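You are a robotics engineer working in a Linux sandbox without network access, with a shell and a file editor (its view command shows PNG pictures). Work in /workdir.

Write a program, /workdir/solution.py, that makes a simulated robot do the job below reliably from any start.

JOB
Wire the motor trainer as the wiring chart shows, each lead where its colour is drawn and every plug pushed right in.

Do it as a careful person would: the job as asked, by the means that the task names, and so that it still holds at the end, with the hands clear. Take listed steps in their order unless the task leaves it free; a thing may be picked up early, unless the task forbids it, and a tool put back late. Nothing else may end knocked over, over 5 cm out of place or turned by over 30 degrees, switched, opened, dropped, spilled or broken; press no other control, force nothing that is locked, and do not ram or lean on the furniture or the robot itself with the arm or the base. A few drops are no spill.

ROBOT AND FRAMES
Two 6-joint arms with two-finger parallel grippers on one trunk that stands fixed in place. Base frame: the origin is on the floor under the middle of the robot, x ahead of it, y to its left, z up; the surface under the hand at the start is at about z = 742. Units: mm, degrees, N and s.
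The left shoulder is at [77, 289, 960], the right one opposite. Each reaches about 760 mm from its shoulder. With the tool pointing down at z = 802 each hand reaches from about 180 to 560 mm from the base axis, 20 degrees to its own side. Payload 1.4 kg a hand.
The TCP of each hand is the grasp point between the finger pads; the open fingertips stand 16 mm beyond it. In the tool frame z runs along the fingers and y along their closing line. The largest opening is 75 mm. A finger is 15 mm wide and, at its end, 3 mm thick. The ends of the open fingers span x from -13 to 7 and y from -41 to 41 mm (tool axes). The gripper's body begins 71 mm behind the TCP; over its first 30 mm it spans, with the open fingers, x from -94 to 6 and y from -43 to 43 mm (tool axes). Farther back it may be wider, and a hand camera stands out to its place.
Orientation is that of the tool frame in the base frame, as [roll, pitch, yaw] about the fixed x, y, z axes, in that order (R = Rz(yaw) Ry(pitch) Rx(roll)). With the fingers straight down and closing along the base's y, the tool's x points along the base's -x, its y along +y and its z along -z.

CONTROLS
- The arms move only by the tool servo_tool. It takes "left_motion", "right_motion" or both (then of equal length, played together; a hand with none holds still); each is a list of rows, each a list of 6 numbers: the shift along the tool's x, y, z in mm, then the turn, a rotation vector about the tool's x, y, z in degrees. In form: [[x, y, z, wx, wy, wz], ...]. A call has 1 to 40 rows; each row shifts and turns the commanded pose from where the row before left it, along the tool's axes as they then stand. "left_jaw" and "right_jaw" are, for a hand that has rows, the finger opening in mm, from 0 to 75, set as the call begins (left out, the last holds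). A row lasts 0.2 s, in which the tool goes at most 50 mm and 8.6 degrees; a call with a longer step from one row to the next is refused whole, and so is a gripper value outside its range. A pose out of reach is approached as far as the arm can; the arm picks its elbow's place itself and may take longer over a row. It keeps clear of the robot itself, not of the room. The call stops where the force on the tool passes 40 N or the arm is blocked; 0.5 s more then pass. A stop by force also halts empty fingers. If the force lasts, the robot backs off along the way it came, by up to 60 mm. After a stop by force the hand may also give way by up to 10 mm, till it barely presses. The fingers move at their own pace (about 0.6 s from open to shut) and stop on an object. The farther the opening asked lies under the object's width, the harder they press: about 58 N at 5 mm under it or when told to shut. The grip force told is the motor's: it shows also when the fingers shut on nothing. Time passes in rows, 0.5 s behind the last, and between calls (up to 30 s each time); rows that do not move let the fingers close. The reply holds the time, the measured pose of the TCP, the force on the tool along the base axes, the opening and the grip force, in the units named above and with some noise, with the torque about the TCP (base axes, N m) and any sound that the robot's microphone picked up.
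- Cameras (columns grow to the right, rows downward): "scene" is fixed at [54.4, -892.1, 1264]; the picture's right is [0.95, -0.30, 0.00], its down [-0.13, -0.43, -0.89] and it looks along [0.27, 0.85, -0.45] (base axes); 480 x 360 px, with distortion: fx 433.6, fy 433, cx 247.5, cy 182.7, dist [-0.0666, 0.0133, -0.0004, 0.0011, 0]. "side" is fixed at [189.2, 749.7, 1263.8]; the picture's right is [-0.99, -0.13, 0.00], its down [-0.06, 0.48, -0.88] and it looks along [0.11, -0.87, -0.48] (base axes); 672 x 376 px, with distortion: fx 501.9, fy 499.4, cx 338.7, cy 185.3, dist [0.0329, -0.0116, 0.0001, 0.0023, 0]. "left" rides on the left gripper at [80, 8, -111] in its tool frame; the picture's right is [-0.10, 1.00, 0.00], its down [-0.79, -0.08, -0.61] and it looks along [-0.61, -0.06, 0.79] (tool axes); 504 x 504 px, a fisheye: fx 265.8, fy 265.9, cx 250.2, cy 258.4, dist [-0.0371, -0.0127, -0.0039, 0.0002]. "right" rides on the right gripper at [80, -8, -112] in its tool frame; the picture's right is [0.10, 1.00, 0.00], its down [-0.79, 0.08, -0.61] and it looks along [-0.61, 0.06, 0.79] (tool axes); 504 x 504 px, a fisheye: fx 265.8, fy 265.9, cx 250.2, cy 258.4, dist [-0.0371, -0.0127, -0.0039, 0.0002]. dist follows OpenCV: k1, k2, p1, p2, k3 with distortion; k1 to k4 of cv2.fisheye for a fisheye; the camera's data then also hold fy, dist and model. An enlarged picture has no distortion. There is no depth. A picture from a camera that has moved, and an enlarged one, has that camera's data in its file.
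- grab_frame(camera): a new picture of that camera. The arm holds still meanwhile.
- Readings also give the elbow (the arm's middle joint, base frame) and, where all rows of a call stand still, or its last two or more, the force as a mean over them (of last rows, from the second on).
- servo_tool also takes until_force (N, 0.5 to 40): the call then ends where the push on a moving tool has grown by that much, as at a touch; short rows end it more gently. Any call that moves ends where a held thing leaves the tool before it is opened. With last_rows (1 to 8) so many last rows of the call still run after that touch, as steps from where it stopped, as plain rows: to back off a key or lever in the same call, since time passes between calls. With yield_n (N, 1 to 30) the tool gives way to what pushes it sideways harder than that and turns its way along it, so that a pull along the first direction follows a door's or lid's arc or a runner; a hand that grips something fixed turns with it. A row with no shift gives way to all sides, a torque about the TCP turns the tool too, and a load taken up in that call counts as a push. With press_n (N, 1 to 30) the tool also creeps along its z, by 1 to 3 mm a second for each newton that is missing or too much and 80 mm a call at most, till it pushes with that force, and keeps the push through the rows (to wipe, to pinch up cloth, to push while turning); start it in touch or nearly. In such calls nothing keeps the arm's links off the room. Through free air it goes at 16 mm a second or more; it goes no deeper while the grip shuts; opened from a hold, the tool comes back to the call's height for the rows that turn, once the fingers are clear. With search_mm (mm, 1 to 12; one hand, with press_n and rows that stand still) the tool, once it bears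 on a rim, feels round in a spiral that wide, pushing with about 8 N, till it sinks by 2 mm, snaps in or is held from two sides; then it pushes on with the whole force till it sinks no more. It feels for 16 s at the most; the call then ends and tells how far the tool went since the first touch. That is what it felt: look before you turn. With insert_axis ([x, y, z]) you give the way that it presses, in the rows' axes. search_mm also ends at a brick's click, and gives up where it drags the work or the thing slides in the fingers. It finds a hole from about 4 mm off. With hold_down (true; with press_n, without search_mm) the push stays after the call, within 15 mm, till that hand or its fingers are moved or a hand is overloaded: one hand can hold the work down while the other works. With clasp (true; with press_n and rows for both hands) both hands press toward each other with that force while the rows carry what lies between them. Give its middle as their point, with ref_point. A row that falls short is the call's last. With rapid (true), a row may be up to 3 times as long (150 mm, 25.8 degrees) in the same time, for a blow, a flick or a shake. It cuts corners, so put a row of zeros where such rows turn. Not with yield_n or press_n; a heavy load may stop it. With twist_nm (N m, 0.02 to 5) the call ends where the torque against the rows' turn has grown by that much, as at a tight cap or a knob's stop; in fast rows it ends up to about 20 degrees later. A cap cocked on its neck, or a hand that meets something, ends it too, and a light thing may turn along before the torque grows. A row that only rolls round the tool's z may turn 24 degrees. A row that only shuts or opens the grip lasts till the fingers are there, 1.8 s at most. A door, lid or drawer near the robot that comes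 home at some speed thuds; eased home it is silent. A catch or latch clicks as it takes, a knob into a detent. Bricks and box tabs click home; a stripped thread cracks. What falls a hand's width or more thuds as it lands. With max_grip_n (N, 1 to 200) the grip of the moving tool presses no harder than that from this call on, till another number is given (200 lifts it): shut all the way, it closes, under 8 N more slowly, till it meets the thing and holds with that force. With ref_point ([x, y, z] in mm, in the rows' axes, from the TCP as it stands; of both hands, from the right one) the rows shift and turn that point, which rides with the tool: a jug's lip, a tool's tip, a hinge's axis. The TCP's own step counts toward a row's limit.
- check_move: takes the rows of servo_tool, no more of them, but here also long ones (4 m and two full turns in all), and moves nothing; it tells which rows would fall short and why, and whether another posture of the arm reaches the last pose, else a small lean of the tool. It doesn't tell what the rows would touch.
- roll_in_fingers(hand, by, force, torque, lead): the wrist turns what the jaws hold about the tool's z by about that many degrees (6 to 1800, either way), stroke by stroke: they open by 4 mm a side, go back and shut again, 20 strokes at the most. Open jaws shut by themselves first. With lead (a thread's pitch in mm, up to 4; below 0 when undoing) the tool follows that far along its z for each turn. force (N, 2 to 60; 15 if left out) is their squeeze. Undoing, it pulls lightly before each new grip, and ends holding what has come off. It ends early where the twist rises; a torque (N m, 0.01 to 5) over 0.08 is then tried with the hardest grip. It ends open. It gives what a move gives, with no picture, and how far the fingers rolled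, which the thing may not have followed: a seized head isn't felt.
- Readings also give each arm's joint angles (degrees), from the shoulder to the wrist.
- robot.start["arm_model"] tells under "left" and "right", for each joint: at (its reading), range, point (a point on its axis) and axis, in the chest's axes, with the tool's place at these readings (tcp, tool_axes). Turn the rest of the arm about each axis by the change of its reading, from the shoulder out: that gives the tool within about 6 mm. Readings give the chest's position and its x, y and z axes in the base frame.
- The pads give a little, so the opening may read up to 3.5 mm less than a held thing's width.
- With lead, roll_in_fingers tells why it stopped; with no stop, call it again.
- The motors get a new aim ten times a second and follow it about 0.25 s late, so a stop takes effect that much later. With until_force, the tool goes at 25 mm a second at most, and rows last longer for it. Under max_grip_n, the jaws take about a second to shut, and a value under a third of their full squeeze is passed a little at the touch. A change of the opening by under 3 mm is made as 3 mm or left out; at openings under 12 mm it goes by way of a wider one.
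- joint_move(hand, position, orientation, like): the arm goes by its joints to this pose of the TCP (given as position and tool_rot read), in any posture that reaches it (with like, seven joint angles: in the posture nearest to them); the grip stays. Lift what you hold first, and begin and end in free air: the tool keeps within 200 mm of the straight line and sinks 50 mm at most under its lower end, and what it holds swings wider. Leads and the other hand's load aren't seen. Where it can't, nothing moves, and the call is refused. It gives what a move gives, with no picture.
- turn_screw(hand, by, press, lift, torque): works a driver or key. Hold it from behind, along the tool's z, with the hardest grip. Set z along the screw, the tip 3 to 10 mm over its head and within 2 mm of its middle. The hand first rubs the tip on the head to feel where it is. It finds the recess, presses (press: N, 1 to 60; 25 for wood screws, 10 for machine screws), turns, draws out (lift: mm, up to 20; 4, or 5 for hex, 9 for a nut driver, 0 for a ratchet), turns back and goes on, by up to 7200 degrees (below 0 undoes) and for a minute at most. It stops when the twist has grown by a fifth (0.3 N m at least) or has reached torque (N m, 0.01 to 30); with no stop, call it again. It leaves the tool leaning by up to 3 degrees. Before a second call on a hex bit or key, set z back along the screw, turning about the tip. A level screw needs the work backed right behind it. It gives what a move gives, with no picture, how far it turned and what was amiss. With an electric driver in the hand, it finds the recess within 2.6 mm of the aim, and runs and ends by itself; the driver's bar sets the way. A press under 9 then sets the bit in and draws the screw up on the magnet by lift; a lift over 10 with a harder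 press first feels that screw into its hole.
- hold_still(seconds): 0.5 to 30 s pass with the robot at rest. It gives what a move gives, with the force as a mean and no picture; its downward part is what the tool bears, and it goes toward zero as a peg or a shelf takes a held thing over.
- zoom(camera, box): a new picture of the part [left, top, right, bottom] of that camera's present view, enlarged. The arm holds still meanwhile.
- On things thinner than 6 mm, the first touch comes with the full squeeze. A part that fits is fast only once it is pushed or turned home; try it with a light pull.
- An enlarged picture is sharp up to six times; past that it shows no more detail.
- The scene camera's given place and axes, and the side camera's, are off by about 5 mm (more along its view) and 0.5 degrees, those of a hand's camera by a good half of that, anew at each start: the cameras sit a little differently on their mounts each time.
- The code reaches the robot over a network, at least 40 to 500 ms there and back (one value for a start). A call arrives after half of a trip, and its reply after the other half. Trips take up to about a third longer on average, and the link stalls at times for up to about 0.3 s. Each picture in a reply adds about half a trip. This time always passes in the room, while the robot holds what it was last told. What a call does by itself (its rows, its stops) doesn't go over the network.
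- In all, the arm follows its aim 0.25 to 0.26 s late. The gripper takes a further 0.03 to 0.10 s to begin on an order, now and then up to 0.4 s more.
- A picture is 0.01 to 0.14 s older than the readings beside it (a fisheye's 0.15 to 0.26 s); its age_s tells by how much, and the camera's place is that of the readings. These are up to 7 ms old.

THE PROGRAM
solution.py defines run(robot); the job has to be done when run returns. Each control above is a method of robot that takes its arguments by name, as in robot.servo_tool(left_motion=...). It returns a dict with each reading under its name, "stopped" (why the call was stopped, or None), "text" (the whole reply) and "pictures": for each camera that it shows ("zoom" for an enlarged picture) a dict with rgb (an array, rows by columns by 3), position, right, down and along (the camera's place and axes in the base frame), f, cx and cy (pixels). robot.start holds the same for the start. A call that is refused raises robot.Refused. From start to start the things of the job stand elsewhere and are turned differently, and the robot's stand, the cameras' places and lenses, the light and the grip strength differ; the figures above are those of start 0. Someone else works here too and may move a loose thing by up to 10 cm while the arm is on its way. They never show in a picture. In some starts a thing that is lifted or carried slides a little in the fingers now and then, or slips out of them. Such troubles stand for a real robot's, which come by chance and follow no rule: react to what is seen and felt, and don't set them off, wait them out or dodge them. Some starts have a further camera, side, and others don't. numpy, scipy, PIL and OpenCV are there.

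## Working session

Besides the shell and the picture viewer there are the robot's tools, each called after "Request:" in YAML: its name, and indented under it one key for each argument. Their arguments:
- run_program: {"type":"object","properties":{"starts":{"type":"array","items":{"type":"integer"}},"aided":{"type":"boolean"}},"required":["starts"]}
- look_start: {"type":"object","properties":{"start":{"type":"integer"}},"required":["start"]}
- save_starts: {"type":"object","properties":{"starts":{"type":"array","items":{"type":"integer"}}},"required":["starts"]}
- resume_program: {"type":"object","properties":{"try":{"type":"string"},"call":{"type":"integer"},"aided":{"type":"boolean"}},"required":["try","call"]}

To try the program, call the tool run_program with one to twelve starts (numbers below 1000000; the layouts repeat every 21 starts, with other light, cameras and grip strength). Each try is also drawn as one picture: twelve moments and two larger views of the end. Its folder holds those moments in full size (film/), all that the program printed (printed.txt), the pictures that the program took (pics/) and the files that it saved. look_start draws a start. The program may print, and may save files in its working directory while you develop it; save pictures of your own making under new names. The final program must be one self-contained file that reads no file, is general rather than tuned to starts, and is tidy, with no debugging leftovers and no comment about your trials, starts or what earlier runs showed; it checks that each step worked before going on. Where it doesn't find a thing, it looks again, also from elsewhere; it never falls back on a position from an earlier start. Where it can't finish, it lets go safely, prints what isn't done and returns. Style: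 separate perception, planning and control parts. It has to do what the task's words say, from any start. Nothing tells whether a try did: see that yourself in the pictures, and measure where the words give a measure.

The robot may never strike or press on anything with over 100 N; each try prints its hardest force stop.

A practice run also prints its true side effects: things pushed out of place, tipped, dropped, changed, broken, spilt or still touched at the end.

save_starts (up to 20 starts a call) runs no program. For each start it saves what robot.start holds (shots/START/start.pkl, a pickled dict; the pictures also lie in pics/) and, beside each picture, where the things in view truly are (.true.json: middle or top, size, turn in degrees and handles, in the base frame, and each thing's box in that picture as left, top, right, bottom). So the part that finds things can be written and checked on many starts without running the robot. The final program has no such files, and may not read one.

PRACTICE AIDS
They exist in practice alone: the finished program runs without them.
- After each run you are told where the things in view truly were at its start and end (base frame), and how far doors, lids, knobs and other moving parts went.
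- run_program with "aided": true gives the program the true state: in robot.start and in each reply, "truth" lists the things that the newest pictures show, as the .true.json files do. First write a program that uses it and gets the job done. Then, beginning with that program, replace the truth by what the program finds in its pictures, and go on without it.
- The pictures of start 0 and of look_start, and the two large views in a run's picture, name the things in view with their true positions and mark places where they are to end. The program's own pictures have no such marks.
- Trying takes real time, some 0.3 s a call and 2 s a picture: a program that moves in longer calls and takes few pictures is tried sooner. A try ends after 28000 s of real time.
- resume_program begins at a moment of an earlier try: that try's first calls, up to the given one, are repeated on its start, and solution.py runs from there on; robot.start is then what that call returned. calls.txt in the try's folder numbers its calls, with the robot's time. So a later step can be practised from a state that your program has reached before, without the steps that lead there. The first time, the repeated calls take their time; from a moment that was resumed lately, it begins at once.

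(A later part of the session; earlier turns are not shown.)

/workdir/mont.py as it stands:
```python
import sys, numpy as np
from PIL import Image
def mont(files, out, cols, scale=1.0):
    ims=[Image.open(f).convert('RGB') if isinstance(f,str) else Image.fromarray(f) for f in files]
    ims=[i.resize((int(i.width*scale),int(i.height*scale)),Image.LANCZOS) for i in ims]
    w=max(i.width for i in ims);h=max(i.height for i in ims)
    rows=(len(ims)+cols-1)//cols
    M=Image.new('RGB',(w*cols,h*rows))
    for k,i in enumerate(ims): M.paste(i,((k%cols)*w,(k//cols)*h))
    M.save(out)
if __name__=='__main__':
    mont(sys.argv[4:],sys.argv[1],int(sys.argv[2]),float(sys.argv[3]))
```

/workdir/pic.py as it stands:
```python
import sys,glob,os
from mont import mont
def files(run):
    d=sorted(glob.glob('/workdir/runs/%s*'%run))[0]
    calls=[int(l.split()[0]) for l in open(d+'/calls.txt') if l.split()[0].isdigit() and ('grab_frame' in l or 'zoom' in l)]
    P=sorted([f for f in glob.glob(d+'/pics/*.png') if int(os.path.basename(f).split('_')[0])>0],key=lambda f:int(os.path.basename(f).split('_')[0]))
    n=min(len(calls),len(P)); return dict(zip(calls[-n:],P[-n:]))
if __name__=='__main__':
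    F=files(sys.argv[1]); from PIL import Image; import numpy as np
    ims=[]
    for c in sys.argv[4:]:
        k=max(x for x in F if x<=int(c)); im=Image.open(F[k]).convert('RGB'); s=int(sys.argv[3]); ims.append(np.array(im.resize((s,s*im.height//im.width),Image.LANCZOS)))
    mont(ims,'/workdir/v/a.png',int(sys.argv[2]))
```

```bash
cd /workdir; ./sm 024
```

```text
## 024_start21
red@25 h17? h20? h19? S0(0.55) | red@76 h13 S4(0.47) | bla@118 h16? h16? S1(0.15) | bla@166 h7 h6? h6? S6(0.4) | yel@218 h16 S2(1.08) | yel@262 h16 S8(0.24) | gre@304 h11 S9(-0.98) | gre@347 TURN | gre@364 h-7? h-9? h-7? 
   < 396 SETBACK the plug can't be made out in the fingers> 
   < 400 STOP right stopped in row 2 (right hand): the force on the tool passed its limit at 40 N (the readings are from after the stop); the commanded po> | gre@401 TURN 
   < 411 SETBACK the plug isn't where it was seen> | gre@411 
   < 417 SETBACK the plug isn't where it was seen> | gre@417 
   < 417 tight route 6.82 9.0> 
   < 423 SETBACK the plug isn't where it was seen> | blu@423 
   < 431 SETBACK the plug isn't where it was seen> | blu@431 
   < 439 SETBACK the plug isn't where it was seen> | blu@439 
   < 445 STOP right stopped in row 22 (right hand): the force on the tool passed its limit at 40 N (the readings are from after the stop); the commanded p> 
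   < 445 SETBACK the arm met something on its way> | blu@445 
   < 451 STOP right stopped in row 22 (right hand): the force on the tool passed its limit at 40 N (the readings are from after the stop); the commanded p> 
   < 451 SETBACK the arm met something on its way> | blu@451 
   < 457 STOP right stopped in row 21 (right hand): the force on the tool passed its limit at 40 N (the readings are from after the stop); the commanded p> 
   < 457 SETBACK the arm met something on its way> | blu@457 
   < 465 SETBACK the plug isn't where it was seen> | ora@465 h-10? h-10? h-11? 
   < 496 SETBACK the plug can't be made out in the fingers> | ora@501 h2? h-11? h-11? 
   < 532 SETBACK the plug can't be made out in the fingers> | ora@537 
   < 544 SETBACK the plug isn't where it was seen> | ora@544 
   < 551 SETBACK the plug isn't where it was seen> | ora@551 
   < 558 SETBACK the plug isn't where it was seen> | ora@558 
   < 565 SETBACK the plug isn't where it was seen> 
   < 580 REVIEW {0: [], 4: [], 1: [], 6: [], 2: [], 8: [], 9: []}> | gre@580 
   < 588 SETBACK the plug isn't where it was seen> | gre@588 TURN 
   < 595 SETBACK the plug isn't where it was seen> | gre@595 TURN 
   < 603 SETBACK the arm is held back> | gre@603 
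   < 607 SETBACK the green plug can't be reached> | gre@607 TURN 
   < 614 SETBACK the plug isn't where it was seen> | gre@614 
   < 617 SETBACK the green plug can't be reached> | blu@617 h-12? h-12? h-12? 
   < 648 SETBACK the plug can't be made out in the fingers> | blu@653 
   < 662 SETBACK the arm is held back> | blu@662 
   < 671 SETBACK the arm is held back> | blu@671 
   < 680 SETBACK the arm is held back> | blu@680 
   < 689 SETBACK the arm is held back> | blu@689 
   < 698 SETBACK the arm is held back> | ora@698 
   < 705 SETBACK the plug isn't where it was seen> | ora@705 
   < 712 SETBACK the plug isn't where it was seen> | ora@712 
   < 719 SETBACK the plug isn't where it was seen> | ora@719 
   < 726 SETBACK the plug isn't where it was seen> | ora@726 
   < 733 SETBACK the plug isn't where it was seen> | ora@733 h41? h7? h37? 
   < 764 SETBACK the plug can't be made out in the fingers> 
   < 784 REVIEW {0: [], 4: [], 1: [], 6: [], 2: [], 8: [], 9: []}> | gre@784 
   < 791 SETBACK the plug isn't where it was seen> | gre@791 
   < 794 SETBACK the green plug can't be reached> | gre@794 
   < 797 SETBACK the green plug can't be reached> | gre@797 
   < 800 SETBACK the green plug can't be reached> | gre@800 TURN 
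   < 807 SETBACK the arm is held back> | gre@807 TURN 
   < 813 SETBACK the plug isn't where it was seen> | blu@813 h-14? h-3? h-12? 
   < 844 SETBACK the plug can't be made out in the fingers> | blu@849 TURN | blu@866 h-26? h-27? h-5? 
   < 896 SETBACK the plug can't be made out in the fingers> | blu@901 
   < 908 SETBACK the plug isn't where it was seen> | blu@908 
   < 915 SETBACK the plug isn't where it was seen> | blu@915 
   < 922 SETBACK the plug isn't where it was seen> | ora@922 
   < 931 STOP right stopped in row 3 (right hand): the force on the tool passed its limit at 45 N (the readings are from after the stop); the commanded po> 
   < 931 SETBACK the arm is held back> | ora@931 
   < 940 STOP right stopped in row 3 (right hand): the force on the tool passed its limit at 43 N (the readings are from after the stop); the commanded po> 
   < 940 SETBACK the arm is held back> | ora@940 
   < 949 STOP right stopped in row 3 (right hand): the force on the tool passed its limit at 43 N (the readings are from after the stop); the commanded po> 
   < 949 SETBACK the arm is held back> | ora@949 
   < 958 STOP right stopped in row 3 (right hand): the force on the tool passed its limit at 43 N (the readings are from after the stop); the commanded po> 
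   < 958 SETBACK the arm is held back> | ora@958 
   < 967 STOP right stopped in row 3 (right hand): the force on the tool passed its limit at 45 N (the readings are from after the stop); the commanded po> 
   < 967 SETBACK the arm is held back> | ora@967 
   < 976 STOP right stopped in row 3 (right hand): the force on the tool passed its limit at 46 N (the readings are from after the stop); the commanded po> 
   < 976 SETBACK the arm is held back> 
   < 991 REVIEW {0: [], 4: [], 1: [], 6: [], 2: [], 8: [], 9: []}> 
   < 992 END real 2842 cpu 192> 
## 024_start26
red@25 h11 
   < 52 SETBACK the socket is out of reach> | red@57 h17 h17? h17? S0(-0.01) | red@108 h34 h35 
   < 149 STOP left stopped in row 8 (left hand): the arm was blocked; the commanded pose is now the measured one [-0.4 0.2 2.3]> S4!nosnap(-0.31) | bla@156 
   < 164 SETBACK the plug isn't where it was seen> | bla@164 h16 
   < 192 SETBACK the socket is out of reach> | bla@197 h19 h19 
   < 241 STOP left stopped in row 6 (left hand): the arm was blocked; the commanded pose is now the measured one [2.7 -2.4 3.6]> S1(1.93) 
   < 259 STOP left stopped in row 5 (left hand): the arm was blocked; the commanded pose is now the measured one [-1.1 -0.4 3. ]> S1!nosnap(-0.01) | bla@266 h-6? h14? 
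   < 297 SETBACK the socket is out of reach> | bla@302 
   < 310 SETBACK the plug isn't where it was seen> | bla@310 
   < 318 SETBACK the plug isn't where it was seen> | yel@318 h16 M 
   < 368 STOP left stopped in row 3 (left hand): the force on the tool passed its limit at 40 N (the readings are from after the stop); the commanded pose> S2!nosnap(-1.3) | yel@375 h16 S8(0.42) | gre@417 h6 S9(0.58) | gre@462 TURN 
   < 475 SETBACK the plug isn't between the fingers> | gre@478 
   < 481 tight route 6.19 9.0> h13 
   < 502 SETBACK the socket is out of reach> | gre@507 
   < 510 SETBACK the green plug can't be reached> | gre@510 
   < 513 SETBACK the green plug can't be reached> | gre@513 
   < 516 SETBACK the green plug can't be reached> | blu@516 h16 M S10(0.64) | blu@570 
   < 587 STOP right stopped in row 7 (right hand): the held thing left the tool; the commanded pose is now the measured one [2.7 0.4 -0.6]> 
   < 591 SETBACK the plug isn't between the fingers> | blu@594 
   < 612 SETBACK the plug isn't between the fingers> | blu@615 h31 
   < 652 STOP right stopped in row 7 (right hand): the arm was blocked; the commanded pose is now the measured one [1.3 -0.4 2.6]> S5!nosnap(None) 
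   < 669 STOP right stopped in row 7 (right hand): the arm was blocked; the commanded pose is now the measured one [3.4 0.8 3.7]> S5!nosnap(-0.47) | ora@676 
   < 695 SETBACK the plug isn't between the fingers> | ora@698 h12 S11(-0.27) | ora@742 
   < 764 SETBACK the plug isn't between the fingers> | ora@767 
   < 798 SETBACK no loose orange plug is in sight> | ora@798 
   < 829 SETBACK no loose orange plug is in sight> | ora@829 
   < 859 SETBACK no loose orange plug is in sight> 
   < 884 REVIEW {}> | bla@884 TURN | bla@909 h18 
   < 936 SETBACK the socket is out of reach> | bla@941 
   < 948 SETBACK the plug isn't where it was seen> | bla@948 TURN | bla@965 h18? h19? h20? 
   <1010 STOP left stopped in row 5 (left hand): the force on the tool passed its limit at 40 N (the readings are from after the stop); the commanded pose> S6!nosnap(-0.44) | gre@1017 
   <1027 SETBACK the green plug can't be reached> | gre@1027 
   <1030 SETBACK the green plug can't be reached> | gre@1030 
   <1033 SETBACK the green plug can't be reached> | gre@1033 
   <1036 SETBACK the green plug can't be reached> | gre@1036 
   <1039 SETBACK the green plug can't be reached> | gre@1039 
   <1042 SETBACK the green plug can't be reached> | ora@1042 TURN 
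   <1057 SETBACK the plug isn't where it was seen> | ora@1057 TURN 
   <1074 SETBACK the plug isn't where it was seen> | ora@1074 TURN 
   <1092 SETBACK the plug isn't where it was seen> | ora@1092 
   <1109 SETBACK the plug isn't where it was seen> | ora@1109 
   <1126 SETBACK the plug isn't where it was seen> | ora@1126 
   <1156 SETBACK no loose orange plug is in sight> 
   <1180 REVIEW {4: [(5.408612240960505, True), (1.7422726258006378, True), (None, True)]}> 
   <1188 STOP left stopped in row 33 (left hand): the arm was blocked; the commanded pose is now the measured one [-0.4 1.7 3.8]> S4!nosnap(4.64) 
   <1203 STOP left stopped in row 35 (left hand): the arm was blocked; the commanded pose is now the measured one [0.2 -0.1 2.1]> S4!nosnap(4.03) 
   <1218 STOP left stopped in row 34 (left hand): the arm was blocked; the commanded pose is now the measured one [-1. 0.5 4. ]> S4!nosnap(4.26) 
   <1232 SETBACK the plug doesn't go home> 
   <1234 HEARD pop> | red@1237 
   <1256 STOP left stopped in row 7 (left hand): the held thing left the tool; the commanded pose is now the measured one [-0.7 0.1 1. ]> 
   <1259 SETBACK the plug isn't between the fingers> | red@1262 
   <1284 STOP left stopped in row 5 (left hand): the held thing left the tool; the commanded pose is now the measured one [-1.4 0.2 -0.4]> 
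   <1288 SETBACK the plug isn't between the fingers> | red@1291 
   <1297 SETBACK the plug isn't where it was seen> | red@1297 h35 M M M 
   <1375 STOP left stopped in row 12 (left hand): the arm was blocked; the commanded pose is now the measured one [-0.1 1.4 4.3]> S4!nosnap(5.64) 
   <1390 STOP left stopped in row 35 (left hand): the arm was blocked; the commanded pose is now the measured one [0.4 -0.1 3.1]> S4!nosnap(3.9) 
   <1406 STOP left stopped in row 12 (left hand): the arm was blocked; the commanded pose is now the measured one [0.1 0.9 3.5]> S4!nosnap(3.48) 
   <1420 SETBACK the plug doesn't go home> 
   <1424 STOP left stopped in row 1 (left hand): the force on the tool passed its limit at 40 N (the readings are from after the stop); the commanded pose> | red@1425 TURN 
   <1440 SETBACK the plug isn't where it was seen> | red@1440 
   <1475 SETBACK no loose red plug is in sight> | gre@1475 
   <1506 SETBACK no loose green plug is in sight> | gre@1506 
   <1533 SETBACK no loose green plug is in sight> | gre@1533 
   <1560 SETBACK no loose green plug is in sight> | gre@1560 
   <1593 SETBACK no loose green plug is in sight> | gre@1593 
   <1626 SETBACK no loose green plug is in sight> | gre@1626 
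   <1659 SETBACK no loose green plug is in sight> | ora@1659 
   <1691 SETBACK no loose orange plug is in sight> | ora@1691 
   <1723 SETBACK no loose orange plug is in sight> | ora@1723 
   <1755 SETBACK no loose orange plug is in sight> | ora@1755 
   <1787 SETBACK no loose orange plug is in sight> | ora@1787 
   <1819 SETBACK no loose orange plug is in sight> | ora@1819 
   <1851 SETBACK no loose orange plug is in sight> 
   <1868 REVIEW {0: [], 1: [], 2: [], 8: [], 9: [], 10: [], 5: [], 11: [], 6: []}> 
   <1870 END real 4651 cpu 292> 
## 024_start31
red@25 
   < 33 SETBACK the plug isn't where it was seen> | red@33 
   < 40 SETBACK the plug isn't where it was seen> | red@40 
   < 47 SETBACK the plug isn't where it was seen> | red@47 
   < 54 SETBACK the plug isn't where it was seen> | red@54 
   < 61 SETBACK the plug isn't where it was seen> | red@61 
   < 68 SETBACK the plug isn't where it was seen> | bla@68 
   < 75 SETBACK the plug isn't where it was seen> | bla@75 
   < 82 SETBACK the plug isn't where it was seen> | bla@82 
   < 89 SETBACK the plug isn't where it was seen> | bla@89 
   < 96 SETBACK the plug isn't where it was seen> | bla@96 
   < 103 SETBACK the plug isn't where it was seen> | bla@103 
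   < 110 SETBACK the plug isn't where it was seen> | yel@110 h75? h77? h75? 
   < 142 SETBACK the plug can't be made out in the fingers> | yel@147 h21? h34? h34? 
   < 179 SETBACK the plug can't be made out in the fingers> | yel@184 
   < 191 SETBACK the plug isn't where it was seen> | yel@191 
   < 198 SETBACK the plug isn't where it was seen> | yel@198 
   < 205 SETBACK the plug isn't where it was seen> | yel@205 
   < 212 SETBACK the plug isn't where it was seen> | gre@212 h28 S9(-0.38) | gre@257 TURN | gre@275 
   < 295 STOP right stopped in row 5 (right hand): the held thing left the tool; the commanded pose is now the measured one [0. 1.2 -0.7]> 
   < 298 SETBACK the plug isn't between the fingers> | gre@301 h13 S3!nosnap(3.41) 
   < 360 STOP right stopped in row 5 (right hand): the held thing left the tool; the commanded pose is now the measured one [1. 1.6 3.2]> S3!nosnap(1.92) 
   < 379 STOP right stopped in row 5 (right hand): the arm was blocked; the commanded pose is now the measured one [0. 2.5 3.3]> S3!nosnap(-0.12) | blu@386 
   < 386 tight route 2.82 9.0> 
   < 388 tight route 1.93 9.0> 
   < 391 tight route 6.25 9.0> 
   < 394 tight route 3.55 9.0> 
   < 407 tight route 2.71 9.0> 
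   < 429 tight route 4.68 9.0> 
   < 431 SETBACK no loose blue plug is in sight> | blu@431 
   < 431 tight route 4.59 9.0> 
   < 441 SETBACK the arm is held back> | blu@441 
   < 441 tight route 4.69 9.0> 
   < 451 SETBACK the arm is held back> | blu@451 
   < 451 tight route 4.72 9.0> 
   < 461 SETBACK the arm is held back> | blu@461 
   < 461 tight route 4.5 9.0> 
   < 471 SETBACK the arm is held back> | blu@471 
   < 471 tight route 4.51 9.0> 
   < 480 SETBACK the arm is held back> | ora@480 
   < 480 tight route 4.45 9.0> 
   < 485 SETBACK the orange plug can't be reached> | ora@485 
   < 485 tight route 4.48 9.0> 
   < 488 STOP right stopped in row 11 (right hand): the force on the tool passed its limit at 47 N (the readings are from after the stop); the commanded p> 
   < 488 SETBACK the arm met something on its way> | ora@488 
   < 488 tight route 4.46 9.0> 
   < 489 tight route -16.14 9.0> 
   < 489 SETBACK there is no free way> | ora@489 
   < 489 tight route 4.49 9.0> 
   < 490 tight route -16.14 9.0> 
   < 490 SETBACK there is no free way> | ora@490 
   < 490 tight route 4.49 9.0> 
   < 491 tight route -16.14 9.0> 
   < 491 SETBACK there is no free way> | ora@491 
   < 491 tight route 4.49 9.0> 
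   < 492 tight route -16.14 9.0> 
   < 492 SETBACK there is no free way> 
   < 492 tight route 4.49 9.0> 
   < 493 tight route -16.14 9.0> 
   < File "/workdir/dev/harness.py", line 45, in go> 
   < File "/workdir/dev/prog.py", line 1780, in run> 
   < File "/workdir/dev/prog.py", line 1767, in wire> 
   < File "/workdir/dev/prog.py", line 1745, in review> 
   < File "/workdir/dev/prog.py", line 1361, in look> 
   < File "/workdir/dev/prog.py", line 1349, in travel> 
   < 493 END real 1018 cpu 107> 
## 024_start54
red@25 
   < 39 SETBACK the plug isn't between the fingers> 
   < 41 HEARD thud> 
   < 41 STOP left stopped in row 7 (left hand): the held thing left the tool; the commanded pose is now the measured one [0.6 -0.1 -0.5]> 
   < File "/workdir/dev/prog.py", line 1732, in attempt> 
   < File "/workdir/dev/prog.py", line 1674, in plug_in> 
   < File "/workdir/dev/prog.py", line 1389, in pick> 
   < File "/workdir/dev/prog.py", line 1366, in check_hold> 
   < File "/workdir/dev/harness.py", line 45, in go> 
   < File "/workdir/dev/prog.py", line 1780, in run> 
   < File "/workdir/dev/prog.py", line 1765, in wire> 
   < File "/workdir/dev/prog.py", line 1735, in attempt> 
   < File "/workdir/dev/prog.py", line 1728, in recover> 
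   < File "/workdir/dev/prog.py", line 1423, in lay_down> 
   < File "/workdir/dev/prog.py", line 1350, in travel> 
   < File "/workdir/dev/prog.py", line 1281, in go> 
   < 41 END real 65 cpu 8> 
```

```bash
cd /workdir; cat > pt <<'E'
#!/usr/bin/env python3
# pt RUN: panel estimate where it changes, and rejected fixes
import sys,re,glob,numpy as np
d=sorted(glob.glob('/workdir/runs/%s*'%sys.argv[1]))[0]; last=None; out=[]; rej=[]
for l in open(d+'/log.txt'):
    if ' chi ' in l:
        n=int(l.split()[0]); chi=float(l.split()[2]); v=np.array(re.findall(r'-?[\d.]+',l.split('[')[1]),float)
        if chi>150: rej.append(n)
        elif chi>40: out.append('(%d chi%d)'%(n,chi))
        if chi<=150 and (last is None or abs(v-last).max()>3): out.append('%d:%s'%(n,v.round().astype(int).tolist())); last=v
print(' '.join(out)); print('rejected',rej[:25])
E
chmod +x pt; for s in 21 26 31 54; do echo $s; ./pt 024_start$s; done
```

```text
21
4:[389, -75, 7] 6:[381, -73, 6] 17:[394, -64, 8]
rejected []
26
4:[504, -43, 6] 6:[506, -35, 7] 8:[509, -33, 7] 17:[514, -28, 8] (1111 chi42) 1227:[515, -25, 8]
rejected []
31
4:[335, 24, 2] 6:[291, 4, -6] (8 chi55) 8:[283, -12, -11] 10:[292, -11, -9] 12:[298, 2, -6] 17:[325, 21, -1] 19:[331, 24, 0] 28:[336, 23, 0] (172 chi41) 172:[338, 19, 0] (474 chi44) (478 chi51) (483 chi137)
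rejected []
54
4:[306, -41, -6] 6:[303, -44, -6] (17 chi64) 17:[257, -66, -12] 28:[261, -64, -12]
rejected [19, 21, 23, 25]
```

View /workdir/runs/024_start26/film.png

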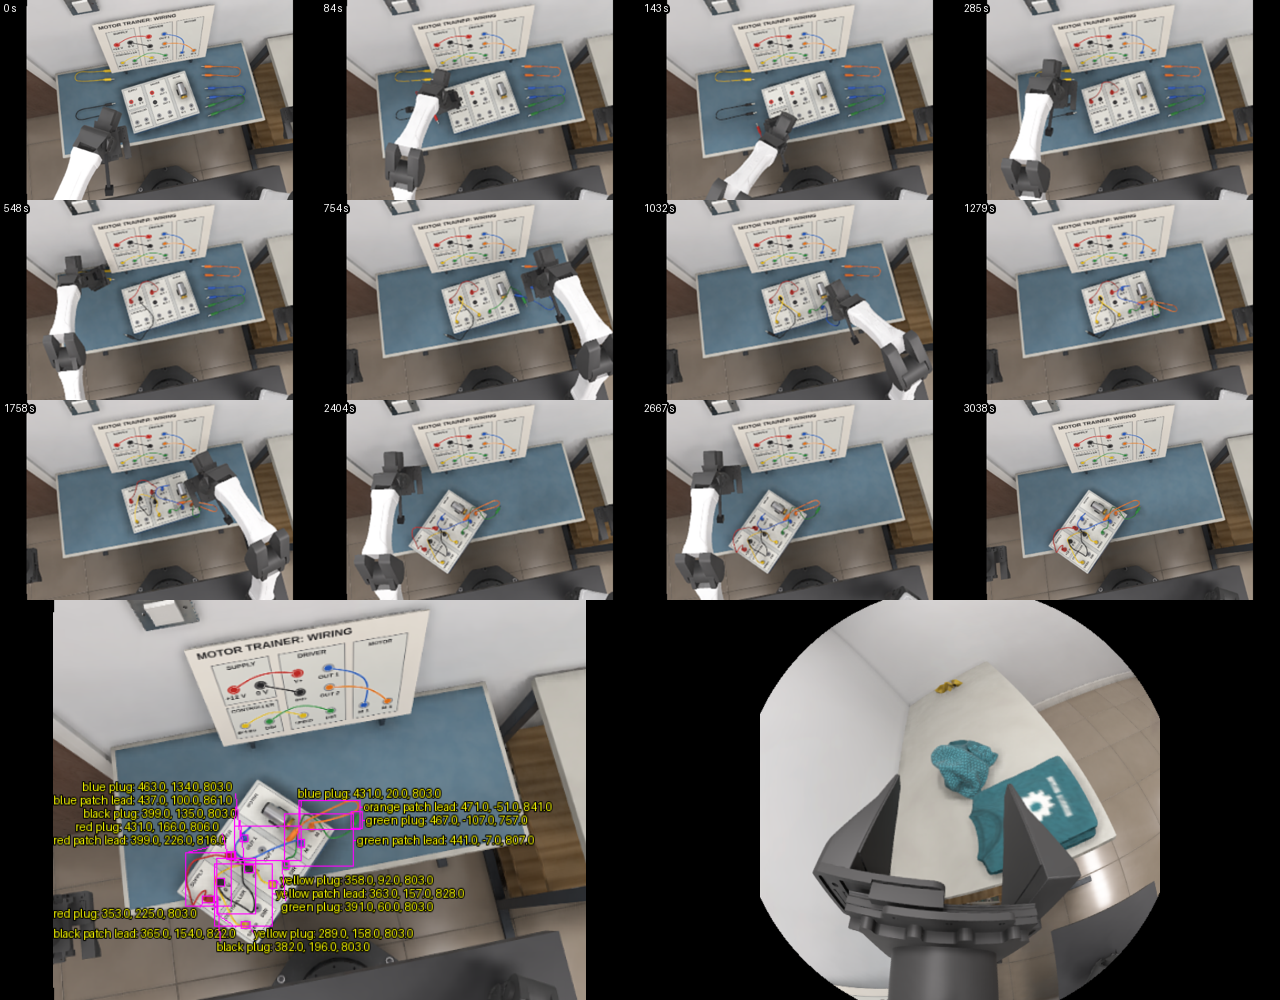

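```bash
cd /workdir; for s in 31 54; do awk '$1<=30' runs/024_start$s/log.txt | grep -E "track|fix|chi|mount|chart" | sed 's/array//g; s/  */ /g; s/\[ /[/g' | cut -c1-120 | awk '/track/{t=$3"/"$4" "$5;printf "%s t%s ",$1,t;next} /fix/{sub(/\] \[.*/,"]");printf "%s ",substr($0,index($0,"fix")+4);next} {print substr($0,index($0,$2))}'; echo; done; python3 pic.py 024_start31 6 300 4 6 8 10 12 14; cp v/a.png v/b.png;  python3 pic.py 024_start54 6 300 4 6 8 10 17 19; python3 mont.py v/a.png 1 1 v/b.png v/a.png
```

```text
4 t132/102 0.17 4 t606/565 0.09 left [68.1 -26.2 -43.2 1.8 -2.3 -3.7] chi 2.68 [335.4 24.1 2.1]
6 t232/193 0.16 left [-2.6 -9.3 3.1 -0.8 0.9 0.2] chi 30.42 [291.2 3.7 -5.9]
8 t168/95 0.25 8 t605/509 0.15 left [16.2 8.6 -5.6 0.2 -1. -0.4] chi 55.23 [283.4 -12.1 -11. ]
10 t173/150 0.11 left [-2.4 -1.9 2.7 -0.8 -0.2 0.1] chi 6.9 [291.7 -11.2 -8.8]
12 t192/161 0.1 left [8.3 -1.6 -1.1 -0.3 -0.6 -0.1] chi 35.48 [298.3 2.1 -5.8]
mount [-0.3 -1.6 2.7] [-0. -0. 0. 0.]
chart 0.04 1.16 [21.5 1.2 -32.2 -1.1 -4. -1.4]
17 t539/455 0.14 right [-46.6 3.3 35.3 -3.9 2. -5.6] chi 23.27 [325.1 20.8 -0.8]
19 t578/493 0.13 right [3.3 -1.5 -3.5 0. 0.5 -0. ] chi 5.05 [330.6 23.7 0.4]
21 t524/418 0.15 right [-0.1 -1.7 0.1 -0. -0.3 0.2] chi 1.85 [331.1 23.9 0.4]
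23 t443/337 0.18 right [-0.6 2. 3. 0.1 0.2 0.2] chi 8.92 [331.2 25.4 0.4]
25 t597/516 0.13 right [-1.1 -2. 0.4 -0. 0.2 -0.1] chi 4.53 [332.1 26.1 0.7]
mount [-5.4 -3.4 9.3] [-0. 0.3 0. -0.3]
28 t159/127 0.11 left [-2.4 -6.1 -0.7 -0.7 -0.5 0. ] chi 14.51 [336. 23.2 0.1]

4 t106/68 0.2 4 t603/571 0.09 left [69.6 -71.3 -35.8 2. -1.4 6.5] chi 1.4 [306.5 -41.3 -6.5]
6 t612/559 0.11 left [-2.7 -2. -0.8 0.2 -0.3 0.2] chi 2.63 [302.7 -44.4 -6.2]
8 t592/507 0.13 left [1.2 2.8 -0.3 -0.4 0. 0. ] chi 1.6 [302.2 -44.2 -6.3]
10 t496/431 0.14 left [0.9 0.4 -0.9 -0.1 0.3 -0.1] chi 2.01 [301.5 -43.3 -6.3]
12 t612/528 0.12 left [-0.3 0. -0.6 -0. -0. 0.1] chi 0.74 [301.5 -43.6 -6.3]
mount [3.1 -3. -9.5] [-0. -0.8 0.1 0.8]
14 t194/177 0.12 left [-1.7 1.4 -1. -0.2 -0. -0.1] chi 4.21 [300.9 -42.4 -6.1]
chart 0.04 0.7 [4.8 3.8 -21.7 0.2 -0.1 -0.2]
17 t148/116 0.08 right [40.8 25.7 -16.1 6. -12.4 0.2] chi 64.08 [257.1 -66.5 -12.5]
19 t516/393 0.16 right [-17.6 -43.2 17.6 -7.8 8.8 3. ] chi 771.78 [280.7 -37.3 -7.5]
21 t559/481 0.15 right [22.4 -48.8 3.3 -10.9 0.2 4. ] chi 367.63 [285.1 -38.4 -7.8]
23 t423/344 0.16 right [9.3 -54.6 -2.1 -8.5 -4.4 8.1] chi 407.76 [285. -47.5 -8. ]
25 t131/74 0.23 25 t487/375 0.16 right [-39.2 -16.4 29.5 -0.7 11.1 1.1] chi 468.2 [273.5 -37.5 -9.5]
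mount [-6.6 -1.7 2.4] [-0.1 0.4 0. -0.4]
28 t436/386 0.12 left [2.2 0.5 0.7 -0.2 -0.1 0.2] chi 5.86 [260.8 -63.8 -11.6]
```

View /workdir/v/a.png

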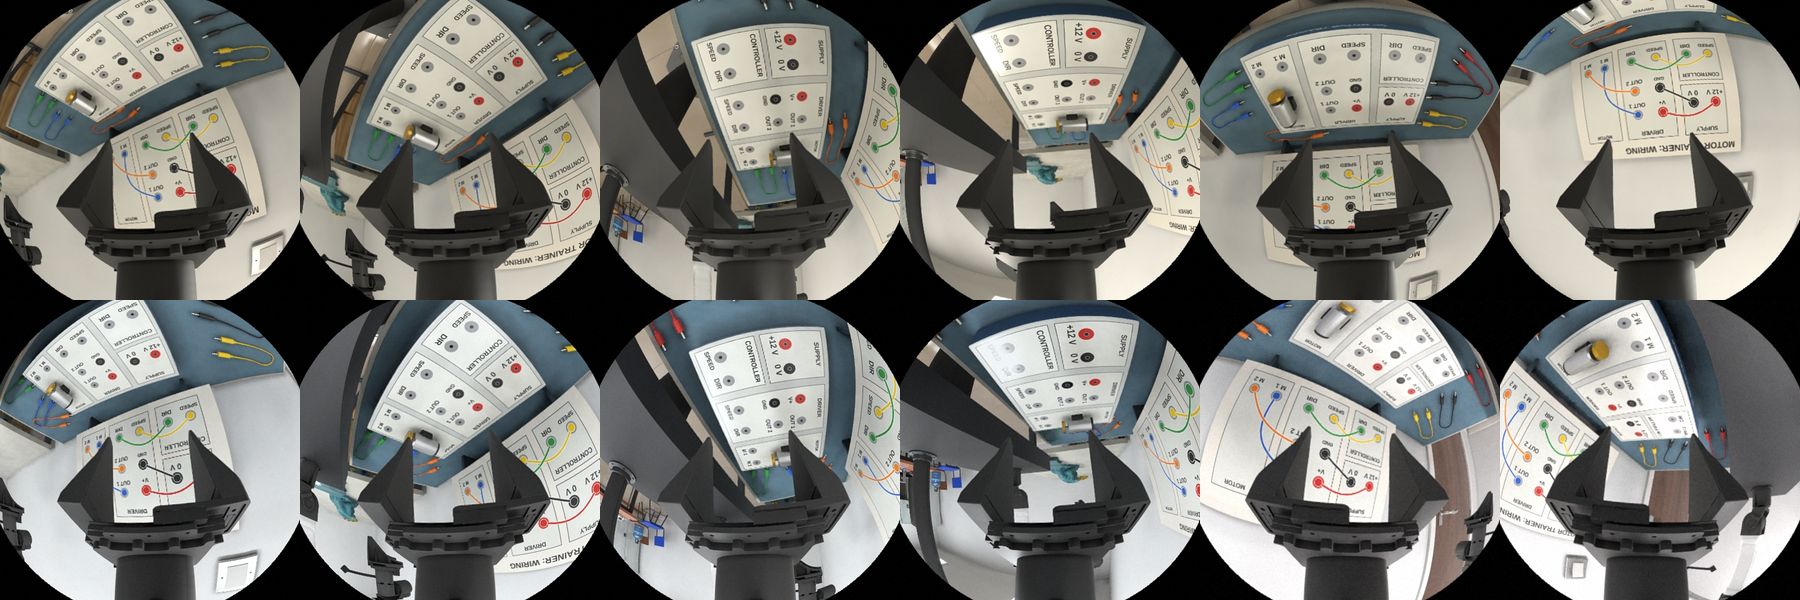

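```bash
cd /workdir; awk '$1>=347 && $1<=402' runs/024_start21/log.txt | grep -vE "desc|ends| held|scan|grey|chi|pitches" | sed 's/array//g; s/  */ /g; s/\[ /[/g' | cut -c1-105; python3 pic.py 024_start21 5 380 349 353 366 370 388
```

```text
 347 rise 9 green -0.98 0.9 0.93
 347 SEATED green 9 snap True rise -0.98 True
 347 == plug green t=620 {0: 'red', 4: 'red', 1: 'black', 6: 'black', 2: 'yellow', 8: 'yellow', 9: 'green
 349 track 346 274 0.17
 349 fix right [0.7 -1.1 -0.9 0. -0.4 0.2] [0.8 0.8 1. 0.2 0.2 0.2]
 350 plugs green [(([246., -250., 751.]), -157, 10, 0.91)]
 350 TURN 0 68.48 23.4 to [371.6 -297.5 759.7] -109.11
 352 track 186 124 0.2
 352 fix right [1.9 -0.3 0.2 0. 0.1 0.1] [1. 0.8 0.9 0.2 0.2 0.2]
 353 hover [-1.8 -0.7 0.1 -0.6 -4.1 0. ] 0.91 1.0
 357 down [-0.6 -0.5 -0.6] [-1.3 -1. 4.4]
 358 shut [-1.5 -1.6 0.4] 11.2 58.2
 364 == plug green t=657 {0: 'red', 4: 'red', 1: 'black', 6: 'black', 2: 'yellow', 8: 'yellow', 9: 'green
 366 track 248 176 0.19
 366 fix right [0.6 1. -1.3 0.2 0. -0. ] [0.9 0.9 1. 0.2 0.2 0.2]
 366 plugs green []
 368 track 403 340 0.13
 368 fix right [-0.8 -0.8 -0.5 0.1 0.1 0.2] [0.8 0.7 0.9 0.2 0.2 0.2]
 369 plugs green [(([383., -271., 757.]), 50, 19, 0.56)]
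 369 grasp [382.6 -271.4 756.9] skew 0 swing -28.61 cost 0.0
 372 hover [-1.8 0.6 -0.2 -0. -2.8 0. ] 0.34 1.0
 376 down [0.7 0.9 -1.2] [-1.8 -0.4 2.8]
 377 shut [0.2 1.2 -2.2] 11.5 7.4
 379 == picked green t=687 {0: 'red', 4: 'red', 1: 'black', 6: 'black', 2: 'yellow', 8: 'yellow', 9: 'gre
 381 loose 11.5 7.4
 382 push 1.2 lag -2.94 [-2.2 1.2 2.5 -0.4 -0.9 -0.1] [0.4 -0.2 -0.4]
 383 push 0.67 lag -3.4 [-3.1 -0.5 1.3 -0.1 -0.3 -0.2] [1. 0.7 -0.9]
 384 push 0.06 lag 0.35 [-0.4 -0.5 -1.3 0.2 0.7 0.2] [-1.3 -0.1 1.1]
 385 push 0.12 lag -0.35 [-1.1 -1.1 -0.9 -0.1 0.6 -0.2] [0.8 -1.1 -0.3]
 389 track 400 351 0.08
 389 fix right [-0.8 -0. -0. -0.1 -0.1 -0.1] [0.7 0.7 0.7 0.2 0.2 0.2]
 390 holds -7.67 for 12.55 facing 149.17 [1.4 -0.8 -6.5] sure 0.39
 392 track 448 397 0.11
 392 fix right [-1.3 -1.3 0.3 0.1 -0.1 0.2] [0.7 0.7 0.7 0.2 0.2 0.2]
 393 holds -9.65 for 12.55 facing 29.17 [0.4 -1.3 -4.6] sure 0.38
 395 track 429 359 0.15
 395 fix right [-1.4 -0.2 0.1 0. 0.1 0.2] [0.7 0.7 0.7 0.2 0.2 0.2]
 396 holds -7.86 for 12.55 facing -0.81 [0.3 -0.8 -5.1] sure 0.28
 396 SETBACK the plug can't be made out in the fingers
 400 STOP right stopped in row 2 (right hand): the force on the tool passed its limit at 40 N (the readin
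 401 == plug green t=730 {0: 'red', 4: 'red', 1: 'black', 6: 'black', 2: 'yellow', 8: 'yellow', 9: 'green
```

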